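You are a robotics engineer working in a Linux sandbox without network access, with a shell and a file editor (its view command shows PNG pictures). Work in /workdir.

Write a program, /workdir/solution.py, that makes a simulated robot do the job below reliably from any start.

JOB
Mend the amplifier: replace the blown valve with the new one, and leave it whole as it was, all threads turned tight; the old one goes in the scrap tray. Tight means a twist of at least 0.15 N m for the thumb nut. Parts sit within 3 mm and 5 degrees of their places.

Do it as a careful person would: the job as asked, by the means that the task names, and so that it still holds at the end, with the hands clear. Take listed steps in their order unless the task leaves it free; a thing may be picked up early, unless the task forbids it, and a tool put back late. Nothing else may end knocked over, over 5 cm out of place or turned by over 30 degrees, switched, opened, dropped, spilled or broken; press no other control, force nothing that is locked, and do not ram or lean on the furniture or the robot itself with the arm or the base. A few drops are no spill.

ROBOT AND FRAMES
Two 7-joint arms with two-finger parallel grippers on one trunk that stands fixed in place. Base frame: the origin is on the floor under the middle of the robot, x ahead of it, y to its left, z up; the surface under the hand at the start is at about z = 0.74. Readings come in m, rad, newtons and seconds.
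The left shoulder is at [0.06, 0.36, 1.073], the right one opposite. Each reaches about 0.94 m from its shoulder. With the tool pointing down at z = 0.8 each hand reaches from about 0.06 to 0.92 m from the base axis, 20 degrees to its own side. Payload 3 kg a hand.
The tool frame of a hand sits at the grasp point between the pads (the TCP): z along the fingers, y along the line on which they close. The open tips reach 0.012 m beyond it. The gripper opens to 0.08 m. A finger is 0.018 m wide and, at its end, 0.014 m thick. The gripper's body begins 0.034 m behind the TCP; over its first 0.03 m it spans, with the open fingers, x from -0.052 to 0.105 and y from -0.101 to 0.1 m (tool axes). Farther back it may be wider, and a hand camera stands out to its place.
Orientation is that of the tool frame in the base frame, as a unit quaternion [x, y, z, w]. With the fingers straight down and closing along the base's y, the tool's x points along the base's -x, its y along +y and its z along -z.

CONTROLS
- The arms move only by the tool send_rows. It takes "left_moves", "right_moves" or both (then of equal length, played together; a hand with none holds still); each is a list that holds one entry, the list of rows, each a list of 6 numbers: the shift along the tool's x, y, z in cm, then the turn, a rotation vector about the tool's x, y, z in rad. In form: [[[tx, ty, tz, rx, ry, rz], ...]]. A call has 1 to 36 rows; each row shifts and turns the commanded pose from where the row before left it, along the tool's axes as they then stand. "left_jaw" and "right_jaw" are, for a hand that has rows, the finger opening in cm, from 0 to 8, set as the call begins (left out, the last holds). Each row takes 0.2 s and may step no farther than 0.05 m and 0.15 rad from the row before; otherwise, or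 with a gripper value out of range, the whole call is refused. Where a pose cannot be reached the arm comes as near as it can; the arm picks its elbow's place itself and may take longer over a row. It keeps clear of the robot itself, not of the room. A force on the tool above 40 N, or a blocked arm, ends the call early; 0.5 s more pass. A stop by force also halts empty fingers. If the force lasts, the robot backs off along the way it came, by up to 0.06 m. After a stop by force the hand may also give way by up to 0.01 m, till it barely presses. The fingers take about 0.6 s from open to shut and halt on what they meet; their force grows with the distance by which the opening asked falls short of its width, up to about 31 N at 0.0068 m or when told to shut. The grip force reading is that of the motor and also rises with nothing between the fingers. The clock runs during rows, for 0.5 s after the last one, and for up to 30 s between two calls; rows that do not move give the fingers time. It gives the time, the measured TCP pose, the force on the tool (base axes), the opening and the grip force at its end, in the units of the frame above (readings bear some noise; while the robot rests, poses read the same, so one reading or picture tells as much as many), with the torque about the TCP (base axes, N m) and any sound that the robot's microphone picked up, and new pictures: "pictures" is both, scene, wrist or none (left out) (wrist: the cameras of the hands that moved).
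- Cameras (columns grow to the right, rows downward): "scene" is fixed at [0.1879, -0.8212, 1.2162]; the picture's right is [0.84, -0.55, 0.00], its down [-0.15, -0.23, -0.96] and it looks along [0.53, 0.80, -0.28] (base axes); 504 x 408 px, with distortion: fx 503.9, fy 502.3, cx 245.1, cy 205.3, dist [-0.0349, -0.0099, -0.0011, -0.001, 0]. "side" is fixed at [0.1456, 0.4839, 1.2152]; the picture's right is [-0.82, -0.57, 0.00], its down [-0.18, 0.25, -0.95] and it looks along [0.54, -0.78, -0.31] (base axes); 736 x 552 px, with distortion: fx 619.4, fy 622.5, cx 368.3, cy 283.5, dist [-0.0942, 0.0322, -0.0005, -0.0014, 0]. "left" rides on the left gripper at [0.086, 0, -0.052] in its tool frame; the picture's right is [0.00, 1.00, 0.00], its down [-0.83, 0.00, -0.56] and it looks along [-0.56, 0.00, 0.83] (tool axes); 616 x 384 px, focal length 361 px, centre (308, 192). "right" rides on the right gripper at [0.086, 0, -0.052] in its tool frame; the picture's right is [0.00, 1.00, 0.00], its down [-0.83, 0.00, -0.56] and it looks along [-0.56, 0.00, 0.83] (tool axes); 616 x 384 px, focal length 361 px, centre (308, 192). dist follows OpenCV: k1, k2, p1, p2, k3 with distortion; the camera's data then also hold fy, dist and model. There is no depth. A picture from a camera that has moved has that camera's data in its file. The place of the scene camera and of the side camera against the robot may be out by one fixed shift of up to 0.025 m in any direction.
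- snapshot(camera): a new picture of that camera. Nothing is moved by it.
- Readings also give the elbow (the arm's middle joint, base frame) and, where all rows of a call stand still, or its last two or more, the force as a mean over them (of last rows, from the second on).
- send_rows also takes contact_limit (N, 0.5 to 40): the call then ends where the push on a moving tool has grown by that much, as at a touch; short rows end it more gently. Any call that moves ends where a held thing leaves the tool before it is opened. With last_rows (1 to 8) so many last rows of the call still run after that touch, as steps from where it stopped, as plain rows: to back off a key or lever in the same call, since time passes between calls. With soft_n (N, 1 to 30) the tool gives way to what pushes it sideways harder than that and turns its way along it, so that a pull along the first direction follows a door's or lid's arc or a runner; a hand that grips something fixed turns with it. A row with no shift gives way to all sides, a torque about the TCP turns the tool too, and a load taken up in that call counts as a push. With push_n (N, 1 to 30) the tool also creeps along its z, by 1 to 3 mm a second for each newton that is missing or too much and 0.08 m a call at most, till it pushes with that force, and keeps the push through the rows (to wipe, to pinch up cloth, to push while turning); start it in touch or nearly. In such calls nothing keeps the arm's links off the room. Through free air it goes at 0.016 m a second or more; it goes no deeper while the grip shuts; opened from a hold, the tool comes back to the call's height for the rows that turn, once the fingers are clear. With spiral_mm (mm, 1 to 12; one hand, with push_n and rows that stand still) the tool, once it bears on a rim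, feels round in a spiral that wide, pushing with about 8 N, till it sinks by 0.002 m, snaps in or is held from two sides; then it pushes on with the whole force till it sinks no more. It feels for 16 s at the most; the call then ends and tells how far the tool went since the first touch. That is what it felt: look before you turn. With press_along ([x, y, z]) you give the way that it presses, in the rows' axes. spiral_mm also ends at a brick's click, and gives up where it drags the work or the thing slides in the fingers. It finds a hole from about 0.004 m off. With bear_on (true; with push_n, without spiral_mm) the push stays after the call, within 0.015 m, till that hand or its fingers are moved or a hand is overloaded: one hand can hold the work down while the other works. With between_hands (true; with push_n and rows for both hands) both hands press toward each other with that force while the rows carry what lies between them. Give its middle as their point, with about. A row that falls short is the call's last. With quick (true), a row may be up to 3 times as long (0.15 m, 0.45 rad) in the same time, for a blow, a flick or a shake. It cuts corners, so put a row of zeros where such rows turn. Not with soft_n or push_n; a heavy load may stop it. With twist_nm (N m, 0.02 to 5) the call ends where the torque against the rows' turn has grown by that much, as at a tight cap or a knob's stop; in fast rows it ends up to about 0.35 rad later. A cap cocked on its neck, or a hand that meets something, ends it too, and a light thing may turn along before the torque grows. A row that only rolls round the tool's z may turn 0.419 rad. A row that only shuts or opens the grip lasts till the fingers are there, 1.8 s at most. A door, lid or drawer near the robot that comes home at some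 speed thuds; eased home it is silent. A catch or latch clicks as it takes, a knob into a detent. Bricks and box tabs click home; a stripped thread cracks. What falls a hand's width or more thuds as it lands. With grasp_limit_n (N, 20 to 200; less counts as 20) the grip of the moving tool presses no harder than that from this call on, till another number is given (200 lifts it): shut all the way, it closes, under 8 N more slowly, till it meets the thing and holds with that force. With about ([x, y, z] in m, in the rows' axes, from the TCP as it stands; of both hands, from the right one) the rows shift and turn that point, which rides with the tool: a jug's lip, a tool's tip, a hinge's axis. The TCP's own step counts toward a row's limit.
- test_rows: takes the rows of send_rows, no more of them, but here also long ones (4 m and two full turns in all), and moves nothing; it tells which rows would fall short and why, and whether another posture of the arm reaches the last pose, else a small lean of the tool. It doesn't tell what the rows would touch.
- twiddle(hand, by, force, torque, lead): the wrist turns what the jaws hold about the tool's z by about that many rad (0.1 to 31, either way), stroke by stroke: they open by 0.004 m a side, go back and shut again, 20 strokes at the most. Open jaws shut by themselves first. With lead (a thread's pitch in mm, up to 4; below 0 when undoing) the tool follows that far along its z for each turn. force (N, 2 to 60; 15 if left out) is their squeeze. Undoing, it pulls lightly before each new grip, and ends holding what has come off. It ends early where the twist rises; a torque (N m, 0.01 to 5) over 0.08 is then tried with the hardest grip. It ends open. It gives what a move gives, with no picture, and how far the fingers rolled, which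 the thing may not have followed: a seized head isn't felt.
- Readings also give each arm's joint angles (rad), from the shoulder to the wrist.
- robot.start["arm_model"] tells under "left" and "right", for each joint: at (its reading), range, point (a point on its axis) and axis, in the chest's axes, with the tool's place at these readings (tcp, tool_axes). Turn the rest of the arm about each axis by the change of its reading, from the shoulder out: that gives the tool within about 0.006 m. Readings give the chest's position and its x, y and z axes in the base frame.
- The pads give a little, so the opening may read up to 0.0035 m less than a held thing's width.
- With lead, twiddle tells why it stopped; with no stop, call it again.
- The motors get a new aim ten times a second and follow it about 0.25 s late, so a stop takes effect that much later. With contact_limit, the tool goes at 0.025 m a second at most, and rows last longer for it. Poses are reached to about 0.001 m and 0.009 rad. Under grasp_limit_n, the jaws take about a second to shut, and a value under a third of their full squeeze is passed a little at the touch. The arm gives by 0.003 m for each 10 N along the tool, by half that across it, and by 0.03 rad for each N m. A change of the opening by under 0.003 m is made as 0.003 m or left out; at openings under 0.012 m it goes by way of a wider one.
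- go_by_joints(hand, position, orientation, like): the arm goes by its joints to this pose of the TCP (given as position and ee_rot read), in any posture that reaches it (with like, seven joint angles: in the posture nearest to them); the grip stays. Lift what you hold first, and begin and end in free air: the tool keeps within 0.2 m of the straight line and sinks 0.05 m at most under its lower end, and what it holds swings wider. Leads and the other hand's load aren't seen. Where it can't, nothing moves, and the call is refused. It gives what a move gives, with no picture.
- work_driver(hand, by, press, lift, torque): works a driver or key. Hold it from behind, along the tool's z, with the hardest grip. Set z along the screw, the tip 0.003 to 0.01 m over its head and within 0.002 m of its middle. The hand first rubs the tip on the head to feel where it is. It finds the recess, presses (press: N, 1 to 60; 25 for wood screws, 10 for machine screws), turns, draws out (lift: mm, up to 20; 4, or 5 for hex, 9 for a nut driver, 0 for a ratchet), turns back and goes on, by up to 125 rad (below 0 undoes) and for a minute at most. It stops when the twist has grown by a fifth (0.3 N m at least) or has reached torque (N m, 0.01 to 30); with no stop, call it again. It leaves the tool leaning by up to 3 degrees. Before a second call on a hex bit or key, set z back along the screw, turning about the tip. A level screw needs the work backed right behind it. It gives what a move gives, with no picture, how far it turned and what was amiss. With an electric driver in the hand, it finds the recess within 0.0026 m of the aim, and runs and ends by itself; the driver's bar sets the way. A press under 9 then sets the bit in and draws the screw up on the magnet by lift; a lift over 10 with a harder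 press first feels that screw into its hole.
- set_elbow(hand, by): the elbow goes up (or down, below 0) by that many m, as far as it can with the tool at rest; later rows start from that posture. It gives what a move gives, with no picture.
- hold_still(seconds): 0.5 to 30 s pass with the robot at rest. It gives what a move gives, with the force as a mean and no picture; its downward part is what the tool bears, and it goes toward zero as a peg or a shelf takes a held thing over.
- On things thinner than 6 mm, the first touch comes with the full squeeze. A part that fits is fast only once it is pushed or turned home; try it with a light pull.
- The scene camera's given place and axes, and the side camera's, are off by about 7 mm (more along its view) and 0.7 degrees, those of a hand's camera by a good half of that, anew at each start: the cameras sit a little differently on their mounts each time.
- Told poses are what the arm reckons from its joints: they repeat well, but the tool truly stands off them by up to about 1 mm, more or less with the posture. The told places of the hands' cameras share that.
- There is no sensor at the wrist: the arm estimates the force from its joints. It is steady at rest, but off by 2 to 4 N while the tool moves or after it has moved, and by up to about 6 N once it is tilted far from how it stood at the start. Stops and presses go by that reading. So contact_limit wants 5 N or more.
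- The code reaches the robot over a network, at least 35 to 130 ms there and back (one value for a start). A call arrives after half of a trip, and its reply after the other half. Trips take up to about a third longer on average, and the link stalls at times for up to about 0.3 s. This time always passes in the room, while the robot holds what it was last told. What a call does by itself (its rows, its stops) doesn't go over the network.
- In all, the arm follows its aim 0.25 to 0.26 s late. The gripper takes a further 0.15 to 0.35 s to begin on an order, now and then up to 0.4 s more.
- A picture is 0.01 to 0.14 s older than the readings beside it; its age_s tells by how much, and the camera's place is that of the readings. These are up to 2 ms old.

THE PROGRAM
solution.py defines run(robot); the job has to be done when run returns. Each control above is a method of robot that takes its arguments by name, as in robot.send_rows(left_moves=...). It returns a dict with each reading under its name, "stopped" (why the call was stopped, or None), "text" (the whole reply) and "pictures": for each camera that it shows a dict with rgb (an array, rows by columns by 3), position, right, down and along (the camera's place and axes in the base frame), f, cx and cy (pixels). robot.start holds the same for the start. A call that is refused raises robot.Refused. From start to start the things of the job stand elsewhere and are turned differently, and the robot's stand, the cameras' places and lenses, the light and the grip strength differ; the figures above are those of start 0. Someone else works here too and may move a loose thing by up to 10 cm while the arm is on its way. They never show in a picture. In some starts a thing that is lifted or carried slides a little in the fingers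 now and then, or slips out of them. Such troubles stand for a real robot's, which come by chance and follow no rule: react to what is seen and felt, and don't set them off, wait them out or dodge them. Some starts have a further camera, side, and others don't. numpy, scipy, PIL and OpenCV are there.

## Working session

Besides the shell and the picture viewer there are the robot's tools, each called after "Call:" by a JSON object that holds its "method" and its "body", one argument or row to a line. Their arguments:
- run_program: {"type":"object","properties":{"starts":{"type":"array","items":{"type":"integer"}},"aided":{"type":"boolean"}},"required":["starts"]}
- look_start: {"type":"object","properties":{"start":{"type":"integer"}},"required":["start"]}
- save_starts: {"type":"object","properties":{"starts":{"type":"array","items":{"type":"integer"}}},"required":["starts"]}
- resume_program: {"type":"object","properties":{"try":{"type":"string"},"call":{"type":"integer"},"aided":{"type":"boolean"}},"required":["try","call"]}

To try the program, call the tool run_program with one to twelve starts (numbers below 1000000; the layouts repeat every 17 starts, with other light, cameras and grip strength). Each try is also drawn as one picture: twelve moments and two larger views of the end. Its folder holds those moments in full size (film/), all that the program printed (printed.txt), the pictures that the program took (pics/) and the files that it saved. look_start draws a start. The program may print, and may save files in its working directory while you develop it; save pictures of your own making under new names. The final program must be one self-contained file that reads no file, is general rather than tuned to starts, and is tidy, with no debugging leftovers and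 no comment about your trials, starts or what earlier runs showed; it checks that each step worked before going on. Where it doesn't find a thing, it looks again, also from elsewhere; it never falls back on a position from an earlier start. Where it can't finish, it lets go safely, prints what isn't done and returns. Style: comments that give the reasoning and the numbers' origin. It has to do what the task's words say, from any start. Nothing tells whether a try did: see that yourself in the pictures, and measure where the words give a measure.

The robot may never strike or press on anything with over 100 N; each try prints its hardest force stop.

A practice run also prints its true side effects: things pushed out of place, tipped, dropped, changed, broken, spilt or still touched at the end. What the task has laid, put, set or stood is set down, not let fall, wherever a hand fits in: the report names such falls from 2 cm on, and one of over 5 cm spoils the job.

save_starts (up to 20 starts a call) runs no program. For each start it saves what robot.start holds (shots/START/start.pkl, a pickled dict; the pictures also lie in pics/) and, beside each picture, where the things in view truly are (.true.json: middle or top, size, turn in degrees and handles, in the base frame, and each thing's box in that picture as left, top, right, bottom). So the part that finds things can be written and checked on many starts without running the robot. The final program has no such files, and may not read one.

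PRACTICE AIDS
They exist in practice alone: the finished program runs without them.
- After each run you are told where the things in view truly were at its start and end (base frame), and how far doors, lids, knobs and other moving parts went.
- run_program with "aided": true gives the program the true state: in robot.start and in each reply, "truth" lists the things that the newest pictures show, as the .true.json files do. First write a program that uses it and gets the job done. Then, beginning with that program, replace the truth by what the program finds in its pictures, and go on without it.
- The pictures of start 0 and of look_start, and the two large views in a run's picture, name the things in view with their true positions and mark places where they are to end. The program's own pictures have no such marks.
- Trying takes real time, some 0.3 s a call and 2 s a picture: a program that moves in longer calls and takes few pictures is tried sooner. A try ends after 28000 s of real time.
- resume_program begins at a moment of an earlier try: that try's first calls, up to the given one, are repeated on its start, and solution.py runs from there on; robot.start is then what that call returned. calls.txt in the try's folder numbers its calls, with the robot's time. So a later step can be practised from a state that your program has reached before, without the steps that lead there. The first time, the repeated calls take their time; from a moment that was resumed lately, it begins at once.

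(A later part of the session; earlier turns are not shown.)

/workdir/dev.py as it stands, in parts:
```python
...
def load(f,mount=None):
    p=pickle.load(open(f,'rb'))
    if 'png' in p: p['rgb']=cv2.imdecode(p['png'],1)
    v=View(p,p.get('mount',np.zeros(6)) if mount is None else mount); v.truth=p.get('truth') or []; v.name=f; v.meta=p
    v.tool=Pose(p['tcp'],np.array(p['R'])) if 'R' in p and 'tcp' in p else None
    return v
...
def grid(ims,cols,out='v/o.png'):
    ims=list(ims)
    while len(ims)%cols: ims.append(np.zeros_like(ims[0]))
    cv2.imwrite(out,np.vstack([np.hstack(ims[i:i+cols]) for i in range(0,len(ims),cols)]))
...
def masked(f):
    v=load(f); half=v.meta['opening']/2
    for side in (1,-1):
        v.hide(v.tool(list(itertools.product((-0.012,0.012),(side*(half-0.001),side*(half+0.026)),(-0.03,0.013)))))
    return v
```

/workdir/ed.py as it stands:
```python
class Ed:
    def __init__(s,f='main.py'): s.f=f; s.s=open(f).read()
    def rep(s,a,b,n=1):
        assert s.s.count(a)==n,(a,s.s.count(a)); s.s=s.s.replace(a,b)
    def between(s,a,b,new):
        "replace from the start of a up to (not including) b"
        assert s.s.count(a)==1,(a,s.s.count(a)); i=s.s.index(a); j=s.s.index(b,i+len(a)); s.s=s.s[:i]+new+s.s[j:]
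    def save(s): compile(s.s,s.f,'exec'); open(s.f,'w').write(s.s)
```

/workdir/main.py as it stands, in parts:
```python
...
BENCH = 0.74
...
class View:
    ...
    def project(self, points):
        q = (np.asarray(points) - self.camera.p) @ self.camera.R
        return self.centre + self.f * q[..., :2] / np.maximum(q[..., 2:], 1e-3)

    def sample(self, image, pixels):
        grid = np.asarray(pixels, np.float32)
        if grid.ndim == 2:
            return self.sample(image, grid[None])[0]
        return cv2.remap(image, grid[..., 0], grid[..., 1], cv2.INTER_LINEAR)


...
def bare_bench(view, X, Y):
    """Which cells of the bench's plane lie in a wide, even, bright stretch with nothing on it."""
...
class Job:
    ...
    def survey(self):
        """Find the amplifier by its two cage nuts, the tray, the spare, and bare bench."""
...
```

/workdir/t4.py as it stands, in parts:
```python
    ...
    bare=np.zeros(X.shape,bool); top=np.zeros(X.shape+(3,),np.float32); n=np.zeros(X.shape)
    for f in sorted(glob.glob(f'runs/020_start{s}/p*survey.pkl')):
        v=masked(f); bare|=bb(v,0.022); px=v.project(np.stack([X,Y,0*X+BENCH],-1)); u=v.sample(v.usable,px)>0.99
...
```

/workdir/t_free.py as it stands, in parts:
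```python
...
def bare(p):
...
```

View /workdir/start0/pics/000_side.png

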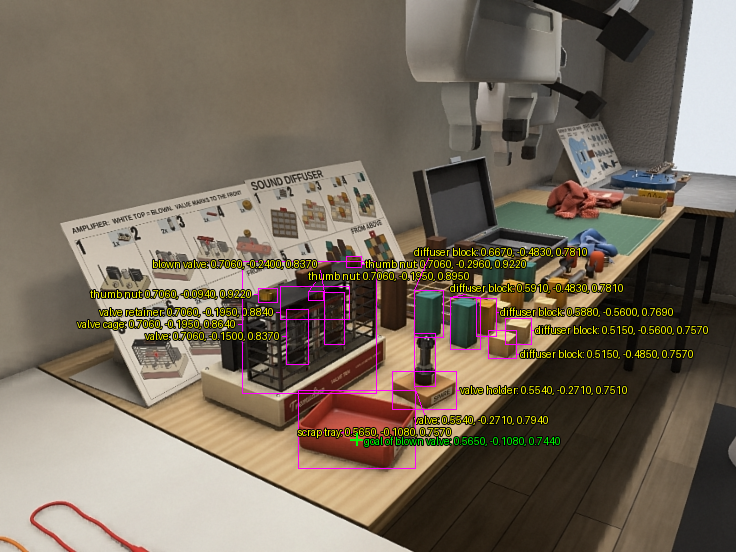

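```bash
cd /workdir && ls shots | head -30; ls runs/020_start3 | head -40; cat runs/020_start3/printed.txt | tail -5; cat t5.py | head -60; cat sheet.py
```

```text
0
1
10
11
12
13
14
15
16
2
3
4
5
6
7
8
9
calls.txt
film
film.png
log.txt
p000_left_prepare-survey.pkl
p001_left_prepare-survey.pkl
p002_right_prepare-survey.pkl
p003_right_prepare-survey.pkl
p004_right_calibrate-sight.pkl
p005_right_calibrate-sight.pkl
p006_right_calibrate-sight.pkl
p007_right_calibrate-sight.pkl
p008_right_calibrate-sight.pkl
p009_right_calibrate-sight.pkl
p010_right_calibrate-sight.pkl
p011_right_calibrate-sight.pkl
p012_right_calibrate-sight.pkl
p013_right_calibrate-sight.pkl
p014_right_calibrate-sight.pkl
p015_right_calibrate-sight.pkl
p016_scene_.pkl
pics
printed.txt
solution.py
Stopped: there is no room for the right cage nut. Not done: find the parts; undo the right cage nut; undo the left cage nut; lift off the cage; undo the retainer's nut; lift off the retainer; tell which valve is blown; lay the blown valve in the tray; fit the new valve; put the retainer back; do up the retainer's nut; put the cage back; do up the right cage nut; do up the left cage nut.
from dev import *
ims=[]
for s in (0,2,6):
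    v=load(sorted(glob.glob(f'runs/020_start{s}/*read_mark-watch*'))[-1]); amp=Pose(*v.meta['amp'])
    Z,Y=np.meshgrid(np.linspace(0.06,-0.01,280),np.linspace(0.15,-0.15,1200),indexing='ij')
    px=v.project(amp(np.stack([0*Y-0.043,Y,Z],-1))); im=v.sample(v.rgb,px).astype(np.uint8)[:,:,::-1].copy()
    r=v.sample(v.rg-v.gb,px); m=(r>0.3).astype(np.uint8); m=cv2.morphologyEx(m,cv2.MORPH_OPEN,np.ones((5,5)))
    ys=np.where(m[100:200].mean(0)>0.5)[0]; zs=np.where(m[:,100:1100].mean(1)>0.5)[0]
    print(Y[0,ys[[0,-1]]]*1e3,Z[zs[[0,-1]],0]*1e3,np.median(r[60:200,200:1000]))
    ims.append(im)
grid(ims,1)
import sys,glob,pickle,cv2,numpy as np
def sheet(files,out,cols=2,sc=1.5):
    ims=[]
    for f in files:
        p=pickle.load(open(f,'rb')) if f.endswith('pkl') else None
        im=cv2.imread(f) if p is None else (p['rgb'] if 'rgb' in p else cv2.imdecode(p['png'],1))[:,:,::-1]
        im=cv2.resize(im,(int(616*sc),int(384*sc)),interpolation=cv2.INTER_CUBIC if sc>1 else cv2.INTER_AREA).copy()
        cv2.putText(im,f.split('/',1)[-1][-40:],(5,15),0,0.5,(0,255,0),1)
        ims.append(im)
    while len(ims)%cols: ims.append(np.zeros_like(ims[0]))
    cv2.imwrite(out,np.vstack([np.hstack(ims[i:i+cols]) for i in range(0,len(ims),cols)]))
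if __name__=='__main__':
    sheet(sys.argv[3:],'v/o.png',int(sys.argv[1]),float(sys.argv[2]))
```

```bash
cd /workdir && cp main.py main_020.py && cat > t6.py <<'EOF'
from dev import *
import json,pickle
# layouts: truth of all 17
for s in range(17):
    fs=glob.glob(f'shots/{s}/**/*.true.json',recursive=True); T={}
    for f in fs:
        d=json.load(open(f)); 
        d=d if isinstance(d,list) else d.get('things',d)
        for t in d: T[(t['name'],tuple(np.round(t['centre'],3)))]=t
    g=lambda n:[t for t in T.values() if t['name']==n]
    c=g('valve cage')[0]; C=np.array(c['centre'])
    print(s,C[:2],round(c['yaw']),'tray',(np.array(g('scrap tray')[0]['centre'])-C)[:2]*100,round(g('scrap tray')[0]['yaw']),'holder',(np.array(g('valve holder')[0]['centre'])-C)[:2]*100 if g('valve holder') else None, 'blocks',len(g('diffuser block')), sorted(set(t['name'] for t in T.values())-{'valve cage','scrap tray','valve holder','diffuser block','valve','blown valve','thumb nut','valve retainer'}))
EOF
python t6.py
```

```text
Traceback (most recent call last):
  File "/workdir/t6.py", line 9, in <module>
    for t in d: T[(t['name'],tuple(np.round(t['centre'],3)))]=t
                                            ~^^^^^^^^^^
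KeyError: 'centre'
```

```bash
cd /workdir && f=$(ls shots/0/pics/*.true.json | head -1); head -c 900 $f; python - <<'EOF'
import pickle
p=pickle.load(open('/workdir/runs/020_start3/p002_right_prepare-survey.pkl','rb'))
for t in p['truth'][:30]: print(t)
EOF
```

```text
{"time_s": 0.0, "things": [{"name": "valve retainer", "centre": [0.706, -0.195, 0.884], "size": [0.132, 0.034, 0.008], "yaw": -90.0, "tilt": 0, "foot_top_z": [0.88, 0.888], "box": [105, 313, 200, 325]}, {"name": "valve cage", "centre": [0.706, -0.195, 0.864], "size": [0.236, 0.066, 0.149], "yaw": -90.0, "tilt": 0, "foot_top_z": [0.79, 0.939], "box": [54, 262, 245, 355]}, {"name": "valve", "centre": [0.706, -0.15, 0.837], "size": [0.032, 0.032, 0.092], "yaw": -90.0, "tilt": 0, "foot_top_z": [0.791, 0.884], "box": [178, 276, 207, 325]}, {"name": "valve", "centre": [0.554, -0.271, 0.794], "size": [0.032, 0.032, 0.092], "yaw": -101.0, "tilt": 0, "foot_top_z": [0.748, 0.84], "box": [75, 184, 119, 229]}, {"name": "thumb nut", "centre": [0.706, -0.195, 0.895], "size": [0.025, 0.025, 0.014], "yaw": -90.0, "tilt": 0, "foot_top_z": [0.888, 0.902]}, {"name": "thumb nut", "centre": [0.706, -0.094, 0{'name': 'valve retainer', 'centre': [0.756, -0.145, 0.884], 'size': [0.132, 0.034, 0.008], 'yaw': -90.0, 'tilt': 0, 'foot_top_z': [0.88, 0.888]}
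{'name': 'valve cage', 'centre': [0.756, -0.145, 0.864], 'size': [0.236, 0.066, 0.149], 'yaw': -90.0, 'tilt': 0, 'foot_top_z': [0.79, 0.939]}
{'name': 'valve', 'centre': [0.756, -0.1, 0.837], 'size': [0.032, 0.032, 0.092], 'yaw': -90.0, 'tilt': 0, 'foot_top_z': [0.791, 0.884]}
{'name': 'valve', 'centre': [0.611, -0.35, 0.794], 'size': [0.032, 0.032, 0.092], 'yaw': -82.0, 'tilt': 0, 'foot_top_z': [0.748, 0.84]}
{'name': 'thumb nut', 'centre': [0.756, -0.145, 0.895], 'size': [0.025, 0.025, 0.014], 'yaw': -90.0, 'tilt': 0, 'foot_top_z': [0.888, 0.902]}
{'name': 'thumb nut', 'centre': [0.756, -0.044, 0.922], 'size': [0.025, 0.025, 0.014], 'yaw': -90.0, 'tilt': 0, 'foot_top_z': [0.915, 0.929]}
{'name': 'thumb nut', 'centre': [0.756, -0.246, 0.922], 'size': [0.025, 0.025, 0.014], 'yaw': -90.0, 'tilt': 0, 'foot_top_z': [0.915, 0.929]}
{'name': 'blown valve', 'centre': [0.756, -0.19, 0.837], 'size': [0.032, 0.032, 0.092], 'yaw': -90.0, 'tilt': 0, 'foot_top_z': [0.791, 0.884]}
{'name': 'scrap', 'top': [0.621, -0.216, 0.744], 'size': [0.104, 0.124], 'yaw': -20.0}
{'name': 'scrap tray', 'centre': [0.621, -0.216, 0.757], 'size': [0.11, 0.13, 0.035], 'yaw': -20.0, 'tilt': 0, 'foot_top_z': [0.74, 0.775]}
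```

```bash
cd /workdir && sed -i "s/for t in d: T\[/for t in d:\n            if 'centre' in t: T[/" t6.py && python t6.py
```

```text
0 [ 0.71 -0.2 ] -90 tray [-14.1   8.7] -78 holder [-15.2  -7.6] blocks 5 []Traceback (most recent call last):
  File "/workdir/t6.py", line 13, in <module>
    print(s,C[:2],round(c['yaw']),'tray',(np.array(g('scrap tray')[0]['centre'])-C)[:2]*100,round(g('scrap tray')[0]['yaw']),'holder',(np.array(g('valve holder')[0]['centre'])-C)[:2]*100 if g('valve holder') else None, 'blocks',len(g('diffuser block')), sorted(set(t['name'] for t in T.values())-{'valve cage','scrap tray','valve holder','diffuser block','valve','blown valve','thumb nut','valve retainer'}))
                                                   ~~~~~~~~~~~~~~~^^^
IndexError: list index out of range
```

```bash
cd /workdir && cat > t6.py <<'EOF'
from dev import *
import json,pickle
for s in range(17):
    fs=glob.glob(f'shots/{s}/**/*.true.json',recursive=True); T={}
    for f in fs:
        for t in json.load(open(f))['things']:
            if 'centre' in t: T[(t['name'],tuple(np.round(t['centre'],3)))]=t
    g=lambda n:[t for t in T.values() if t['name']==n]
    c=(g('valve cage') or g('valve retainer') or [None])[0]
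    if c is None: print(s,'?',sorted(set(t['name'] for t in T.values()))); continue
    C=np.array(c['centre'])
    r=lambda n:((np.array(g(n)[0]['centre'])-C)[:2]*100).round(1).tolist()+[round(g(n)[0]['yaw'])] if g(n) else None
    print(s,C[:2].tolist(),round(c['yaw']),'tray',r('scrap tray'),'holder',r('valve holder'), 'blocks',len(g('diffuser block')), sorted(set(t['name'] for t in T.values())-{'valve cage','scrap tray','valve holder','diffuser block','valve','blown valve','thumb nut','valve retainer'}))
EOF
python t6.py
```

```text
0 [0.706, -0.195] -90 tray [-14.1, 8.7, -78] holder [-15.2, -7.6, -101] blocks 5 []
1 [0.656, 0.005] -90 tray None holder None blocks 5 ['red plug']
2 [0.706, 0.055] -90 tray None holder [-12.9, -14.0, -67] blocks 6 []
3 [0.756, -0.145] -90 tray None holder [-14.5, -20.5, -82] blocks 2 ['orange plug', 'red patch lead', 'red plug']
4 [0.706, -0.195] -90 tray None holder None blocks 1 []
5 [0.656, 0.005] -90 tray None holder None blocks 7 []
6 [0.656, 0.005] -90 tray None holder [-14.2, -9.8, -69] blocks 5 []
7 [0.656, -0.145] -90 tray [-14.0, 15.3, -97] holder [-14.5, -14.0, -80] blocks 3 ['red patch lead', 'valve amplifier']
8 [0.706, -0.195] -90 tray None holder [-18.5, -12.7, -67] blocks 4 ['red patch lead', 'red plug']
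9 [0.756, -0.195] -90 tray None holder [-12.3, -20.2, -98] blocks 3 ['orange plug', 'red plug']
10 [0.656, 0.005] -90 tray None holder [-12.2, -17.8, -89] blocks 6 []
11 [0.656, -0.195] -90 tray None holder [-16.2, -13.9, -93] blocks 3 ['red patch lead', 'red plug']
12 [0.656, 0.005] -90 tray None holder [-17.8, -14.3, -81] blocks 6 []
13 [0.706, 0.055] -90 tray None holder [-4.7, -20.3, -98] blocks 6 []
14 [0.656, -0.095] -90 tray None holder [-0.5, -19.9, -52] blocks 6 []
15 [0.706, 0.055] -90 tray [-15.3, 10.9, -70] holder None blocks 4 []
16 [0.656, -0.245] -90 tray [-14.5, 14.6, -84] holder [-14.0, -19.3, -63] blocks 2 []
```

```bash
cd /workdir && python - <<'EOF'
from ed import Ed
e=Ed()
e.between('def bare_bench(view, X, Y):','# ---------------------------------------------------------------------------- moving','''def bare_bench(view, X, Y):
    """Which cells of the bench's plane lie in a wide, even, bright stretch with nothing on it."""
    image = cv2.GaussianBlur(view.rgb, (0, 0), 2)  # wide enough to wipe out the wood's grain
    logs, grey = np.log(image + 25), image.mean(2)
    slope = np.sqrt((cv2.Sobel(logs, -1, 1, 0) ** 2 + cv2.Sobel(logs, -1, 0, 1) ** 2).max(2)) / 8
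    even = (slope < 0.022) & (grey > 0.4 * np.percentile(grey, 80))  # the floor is far darker
    even = cv2.erode(even * view.usable, np.ones((3, 3)))
    cells = view.sample(even, view.project(np.stack([X, Y, np.full_like(X, BENCH)], -1))) > 0.99
    cells = cv2.morphologyEx(cells.astype(np.uint8), cv2.MORPH_OPEN, np.ones((4, 4), np.uint8))
    _, labels, stats, _ = cv2.connectedComponentsWithStats(cells, connectivity=4)
    wide = stats[:, cv2.CC_STAT_AREA] * (X[1, 0] - X[0, 0]) ** 2 > 0.008  # more than a loose thing's top
    return wide[labels] & (labels > 0)


''')
e.save()
EOF
cat > t7.py <<'EOF'
from dev import *
import sys
X,Y=np.meshgrid(np.arange(0.2,0.9,0.005),np.arange(-0.7,0.7,0.005),indexing='ij')
ims=[]
for s in (0,1,2,3,4,6,7,10):
    fs=sorted(glob.glob(f'runs/020_start{s}/p*survey.pkl')); bare=np.zeros(X.shape,bool); acc=np.zeros((*X.shape,3)); wsum=np.zeros(X.shape)
    for f in fs:
        v=masked(f); bare|=bare_bench(v,X,Y)
        px=v.project(np.stack([X,Y,0*X+BENCH],-1)); w=v.sample(v.usable,px)/(0.003+(X-v.camera.p[0])**2+(Y-v.camera.p[1])**2)**4
        acc+=v.sample(v.rgb,px)*w[...,None]; wsum+=w
    im=(acc/np.maximum(wsum,1e-9)[...,None])[:,:,::-1].astype(np.uint8).copy()
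    im=cv2.resize(im,None,fx=2.5,fy=2.5); b=cv2.resize(bare.astype(np.uint8),None,fx=2.5,fy=2.5,interpolation=0)
    cs,_=cv2.findContours(b,cv2.RETR_LIST,cv2.CHAIN_APPROX_NONE); cv2.drawContours(im,cs,-1,(0,255,0),1)
    im=im[::-1,::-1].copy(); cv2.putText(im,str(s),(5,20),0,0.7,(0,255,255),2); ims.append(im)
grid(ims,2)
EOF
python t7.py
```

```text
(no output)
```

View /workdir/v/o.png

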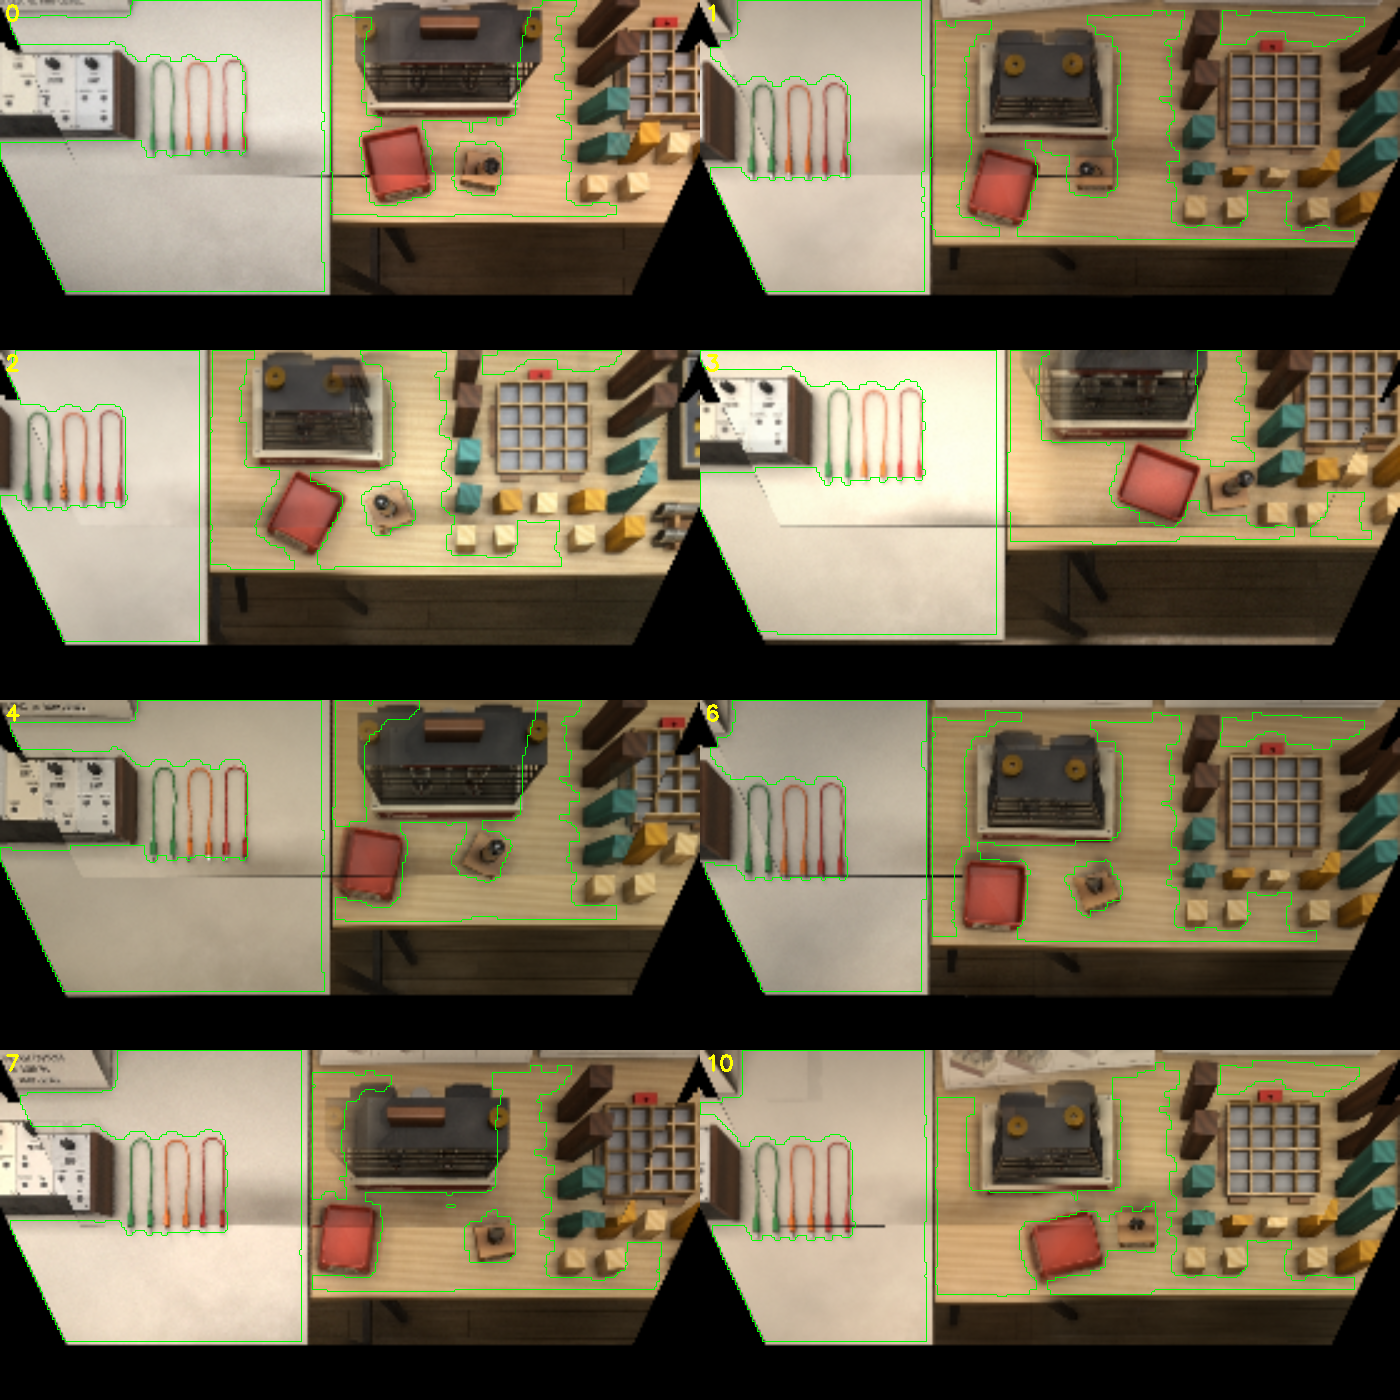

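```bash
cd /workdir && grep -h -c "spiral_mm" runs/020_start{0,2,6}/log.txt; grep -h "spiral_mm" runs/020_start*/log.txt | cut -c1-330; grep -h "torque=0.2" runs/020_start{0,2}/log.txt | sed -E 's/ p=.* F=/ F=/' | cut -c1-420; grep -E "screw_on" runs/020_start0/log.txt | sed -n 18,52p | sed -E 's/ el=[^ ]*//; s/do_up_nut>carry>//' | cut -c1-200
```

```text
0
0
0
#550 t=788 r do_up_nut>carry>screw_on by=2 force=15 torque=0.2 lead=1.0 F=[0.8, -2.1, 0.8] Tz=0.18 o=0.0381 g=0.1 fingers rolled: 2.007 | strokes: 2
#559 t=811 r do_up_nut>carry>screw_on by=2 force=15 torque=0.2 lead=1.0 F=[0.1, -1.1, 0.2] Tz=0.12 o=0.0378 g=0.0 fingers rolled: 2.007 | strokes: 2
#568 t=837 r do_up_nut>carry>screw_on by=2 force=15 torque=0.2 lead=1.0 F=[0.4, -1.1, -0.1] Tz=-0.04 o=0.0381 g=0.1 fingers rolled: 0.524 | strokes: 2 | stopped: the twist at the wrist rose to the torque asked for
#726 t=1060 r do_up_nut>carry>screw_on by=2 force=15 torque=0.2 lead=1.0 F=[0.3, -1.4, -1.4] Tz=-0.04 o=0.0389 g=0.1 fingers rolled: 0.035 | strokes: 2 | stopped: the twist at the wrist rose to the torque asked for
#819 t=1212 r do_up_nut>carry>screw_on by=2 force=15 torque=0.2 lead=1.0 F=[0.1, -0.8, -0.6] Tz=0.08 o=0.0378 g=0.1 fingers rolled: 0.035 | strokes: 2 | stopped: the twist at the wrist rose to the torque asked for
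#590 t=868 l do_up_nut>carry>screw_on by=2 force=15 torque=0.2 lead=1.0 F=[1.1, -0.5, 1.7] Tz=0.07 o=0.0387 g=0.0 fingers rolled: 0.035 | strokes: 2 | stopped: the twist at the wrist rose to the torque asked for
#716 t=1070 l do_up_nut>carry>screw_on by=2 force=15 torque=0.2 lead=1.0 F=[1.1, 0.5, 0.6] Tz=0.01 o=0.0381 g=0.1 fingers rolled: 0.384 | strokes: 2 | stopped: the twist at the wrist rose to the torque asked for
#808 t=1225 l do_up_nut>carry>screw_on by=2 force=15 torque=0.2 lead=1.0 F=[1.0, 1.1, 1.1] Tz=0.1 o=0.0381 g=0.0 fingers rolled: 2.007 | strokes: 2
#817 t=1251 l do_up_nut>carry>screw_on by=2 force=15 torque=0.2 lead=1.0 F=[1.6, -0.4, -0.1] Tz=0.07 o=0.0379 g=0.1 fingers rolled: 0.384 | strokes: 2 | stopped: the twist at the wrist rose to the torque asked for
#498 t=690 r screw_on>twist  p=[0.7057, -0.1939, 0.9071] yaw=-1.113 q7=1.38 F=[0.2, -1.9, 3.0] Tz=0.16 o=0.0242 g=31.3 
#499 t=690 r screw_on>shift  p=[0.7057, -0.1939, 0.9071] yaw=-1.110 q7=1.38 F=[0.5, -1.6, 1.5] Tz=0.15 o=0.0242 g=30.9 
#500 t=691 r screw_on>comes_away>shift  p=[0.7057, -0.1939, 0.9071] yaw=-1.108 q7=1.38 F=[1.5, -1.2, -5.3] Tz=0.16 o=0.0242 g=31.3 
#501 t=692 r screw_on>comes_away>shift  p=[0.7057, -0.1939, 0.9071] yaw=-1.108 q7=1.38 F=[-1.2, -2.1, 0.9] Tz=0.16 o=0.0242 g=30.6 
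#502 t=693 r screw_on>stroke>let_go>grip jaw=3.7 p=[0.7057, -0.1939, 0.9072] yaw=-1.108 q7=1.38 F=[-0.7, -1.1, 0.4] Tz=0.21 o=0.0372 g=0.0 
#503 t=694 r screw_on>stroke  p=[0.7057, -0.1939, 0.9071] yaw=-1.108 q7=1.38 F=[-0.6, -1.2, 0.4] Tz=0.22 o=0.0372 g=0.0 
#504 t=697 r screw_on>stroke  p=[0.7055, -0.1935, 0.9075] yaw=-2.869 q7=-2.81 F=[0.4, -1.1, -0.2] Tz=0.01 o=0.0372 g=0.1 
#505 t=698 r screw_on>stroke>grip jaw=0 p=[0.7059, -0.1942, 0.9076] yaw=-2.881 q7=-2.80 F=[0.2, -2.2, 0.5] Tz=-0.03 o=0.0238 g=31.1 
#506 t=701 r screw_on>twist  p=[0.7057, -0.1938, 0.9069] yaw=-1.297 q7=1.54 F=[0.3, -2.3, 0.2] Tz=0.09 o=0.0235 g=30.9 
#507 t=703 r screw_on>stroke>let_go>grip jaw=3.7 p=[0.7057, -0.1939, 0.907] yaw=-1.294 q7=1.54 F=[0.5, -2.4, 0.2] Tz=0.11 o=0.0365 g=0.1 
#508 t=704 r screw_on>stroke  p=[0.7057, -0.1939, 0.9069] yaw=-1.294 q7=1.54 F=[0.5, -2.5, 0.2] Tz=0.11 o=0.0365 g=0.0 
#509 t=706 r screw_on>stroke  p=[0.706, -0.1936, 0.9067] yaw=-2.895 q7=-2.77 F=[0.6, -1.8, -1.2] Tz=0.18 o=0.0365 g=0.1 
#510 t=708 r screw_on>stroke>grip jaw=0 p=[0.7064, -0.1943, 0.9062] yaw=-2.897 q7=-2.77 F=[0.1, -2.1, -0.6] Tz=0.13 o=0.0235 g=30.4 
#511 t=711 r screw_on>twist  p=[0.7054, -0.1937, 0.9056] yaw=-1.317 q7=1.57 F=[-1.9, -2.3, 0.1] Tz=0.19 o=0.0235 g=31.4 
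#512 t=712 r screw_on>stroke>let_go>grip jaw=3.7 p=[0.7067, -0.1944, 0.9061] yaw=-1.317 q7=1.57 F=[0.4, -1.7, 0.3] Tz=0.18 o=0.0365 g=0.1 
#513 t=713 r screw_on>stroke  p=[0.7065, -0.1944, 0.906] yaw=-1.317 q7=1.57 F=[0.4, -1.7, 0.3] Tz=0.17 o=0.0365 g=0.0 
#514 t=716 r screw_on>stroke  p=[0.7062, -0.194, 0.9056] yaw=-2.889 q7=-2.78 F=[0.1, -1.4, -1.6] Tz=-0.03 o=0.0365 g=0.0 
#515 t=717 r screw_on>stroke>grip jaw=0 p=[0.7062, -0.1945, 0.9059] yaw=-2.901 q7=-2.77 F=[0.4, -2.6, -1.4] Tz=-0.05 o=0.0235 g=31.0 
#516 t=720 r screw_on>twist  p=[0.7057, -0.1943, 0.9052] yaw=-1.317 q7=1.56 F=[-0.9, -3.0, -0.2] Tz=-0.02 o=0.0235 g=30.7 
#517 t=721 r screw_on>stroke>let_go>grip jaw=3.7 p=[0.7057, -0.1943, 0.9053] yaw=-1.317 q7=1.56 F=[-0.5, -2.7, -0.2] Tz=-0.01 o=0.0365 g=0.1 
#518 t=722 r screw_on>stroke  p=[0.7057, -0.1943, 0.9052] yaw=-1.317 q7=1.56 F=[-0.5, -2.7, -0.2] Tz=-0.02 o=0.0365 g=0.1 
#519 t=725 r screw_on>stroke  p=[0.706, -0.1932, 0.905] yaw=-2.895 q7=-2.78 F=[0.4, -2.1, 0.4] Tz=0.11 o=0.0365 g=0.0 
#520 t=726 r screw_on>stroke>grip jaw=0 p=[0.7062, -0.1944, 0.9049] yaw=-2.909 q7=-2.77 F=[0.9, -3.6, 0.4] Tz=0.13 o=0.0235 g=30.7 
#521 t=729 r screw_on>twist  p=[0.7059, -0.194, 0.9044] yaw=-1.317 q7=1.56 F=[0.0, -3.1, -0.5] Tz=0.07 o=0.0235 g=31.5 
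#522 t=731 r screw_on>stroke>let_go>grip jaw=3.7 p=[0.7059, -0.1936, 0.9043] yaw=-1.317 q7=1.56 F=[-0.7, -2.3, 0.6] Tz=0.08 o=0.0365 g=0.0 
#523 t=731 r screw_on>stroke  p=[0.7059, -0.1936, 0.9044] yaw=-1.317 q7=1.56 F=[-0.7, -2.2, 0.5] Tz=0.08 o=0.0365 g=0.0 
#524 t=734 r screw_on>stroke  p=[0.7058, -0.1934, 0.9048] yaw=-2.895 q7=-2.77 F=[0.4, -1.8, -0.9] Tz=0.18 o=0.0365 g=0.0 
#525 t=736 r screw_on>stroke>grip jaw=0 p=[0.7065, -0.1943, 0.9044] yaw=-2.901 q7=-2.77 F=[0.6, -4.8, -0.1] Tz=0.31 o=0.0235 g=31.4 
#526 t=739 r screw_on>twist  p=[0.7058, -0.1939, 0.9038] yaw=-1.321 q7=1.57 F=[-0.4, -3.1, -0.3] Tz=0.22 o=0.0235 g=31.1 
#527 t=740 r screw_on>stroke>let_go>grip jaw=3.7 p=[0.7058, -0.1939, 0.9038] yaw=-1.321 q7=1.57 F=[-0.7, -2.5, -0.5] Tz=0.19 o=0.0365 g=0.1 
#528 t=741 r screw_on>stroke  p=[0.7058, -0.1939, 0.9038] yaw=-1.321 q7=1.57 F=[-0.7, -2.6, -0.4] Tz=0.19 o=0.0365 g=0.2 
#529 t=744 r screw_on>stroke  p=[0.7059, -0.1936, 0.9038] yaw=-2.895 q7=-2.77 F=[0.1, -1.5, 0.5] Tz=0.16 o=0.0365 g=0.1 
#530 t=745 r screw_on>stroke>grip jaw=0 p=[0.7061, -0.1943, 0.9034] yaw=-2.905 q7=-2.76 F=[-0.1, -2.8, 0.1] Tz=0.09 o=0.0235 g=31.2 
#531 t=748 r screw_on>twist  p=[0.7058, -0.1941, 0.9028] yaw=-1.323 q7=1.57 F=[1.2, -1.6, 0.8] Tz=0.14 o=0.0235 g=31.3 
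#532 t=749 r screw_on>stroke>let_go>grip jaw=3.7 p=[0.7058, -0.1941, 0.9027] yaw=-1.321 q7=1.57 F=[0.2, -0.6, 0.7] Tz=0.14 o=0.0365 g=0.1 
```

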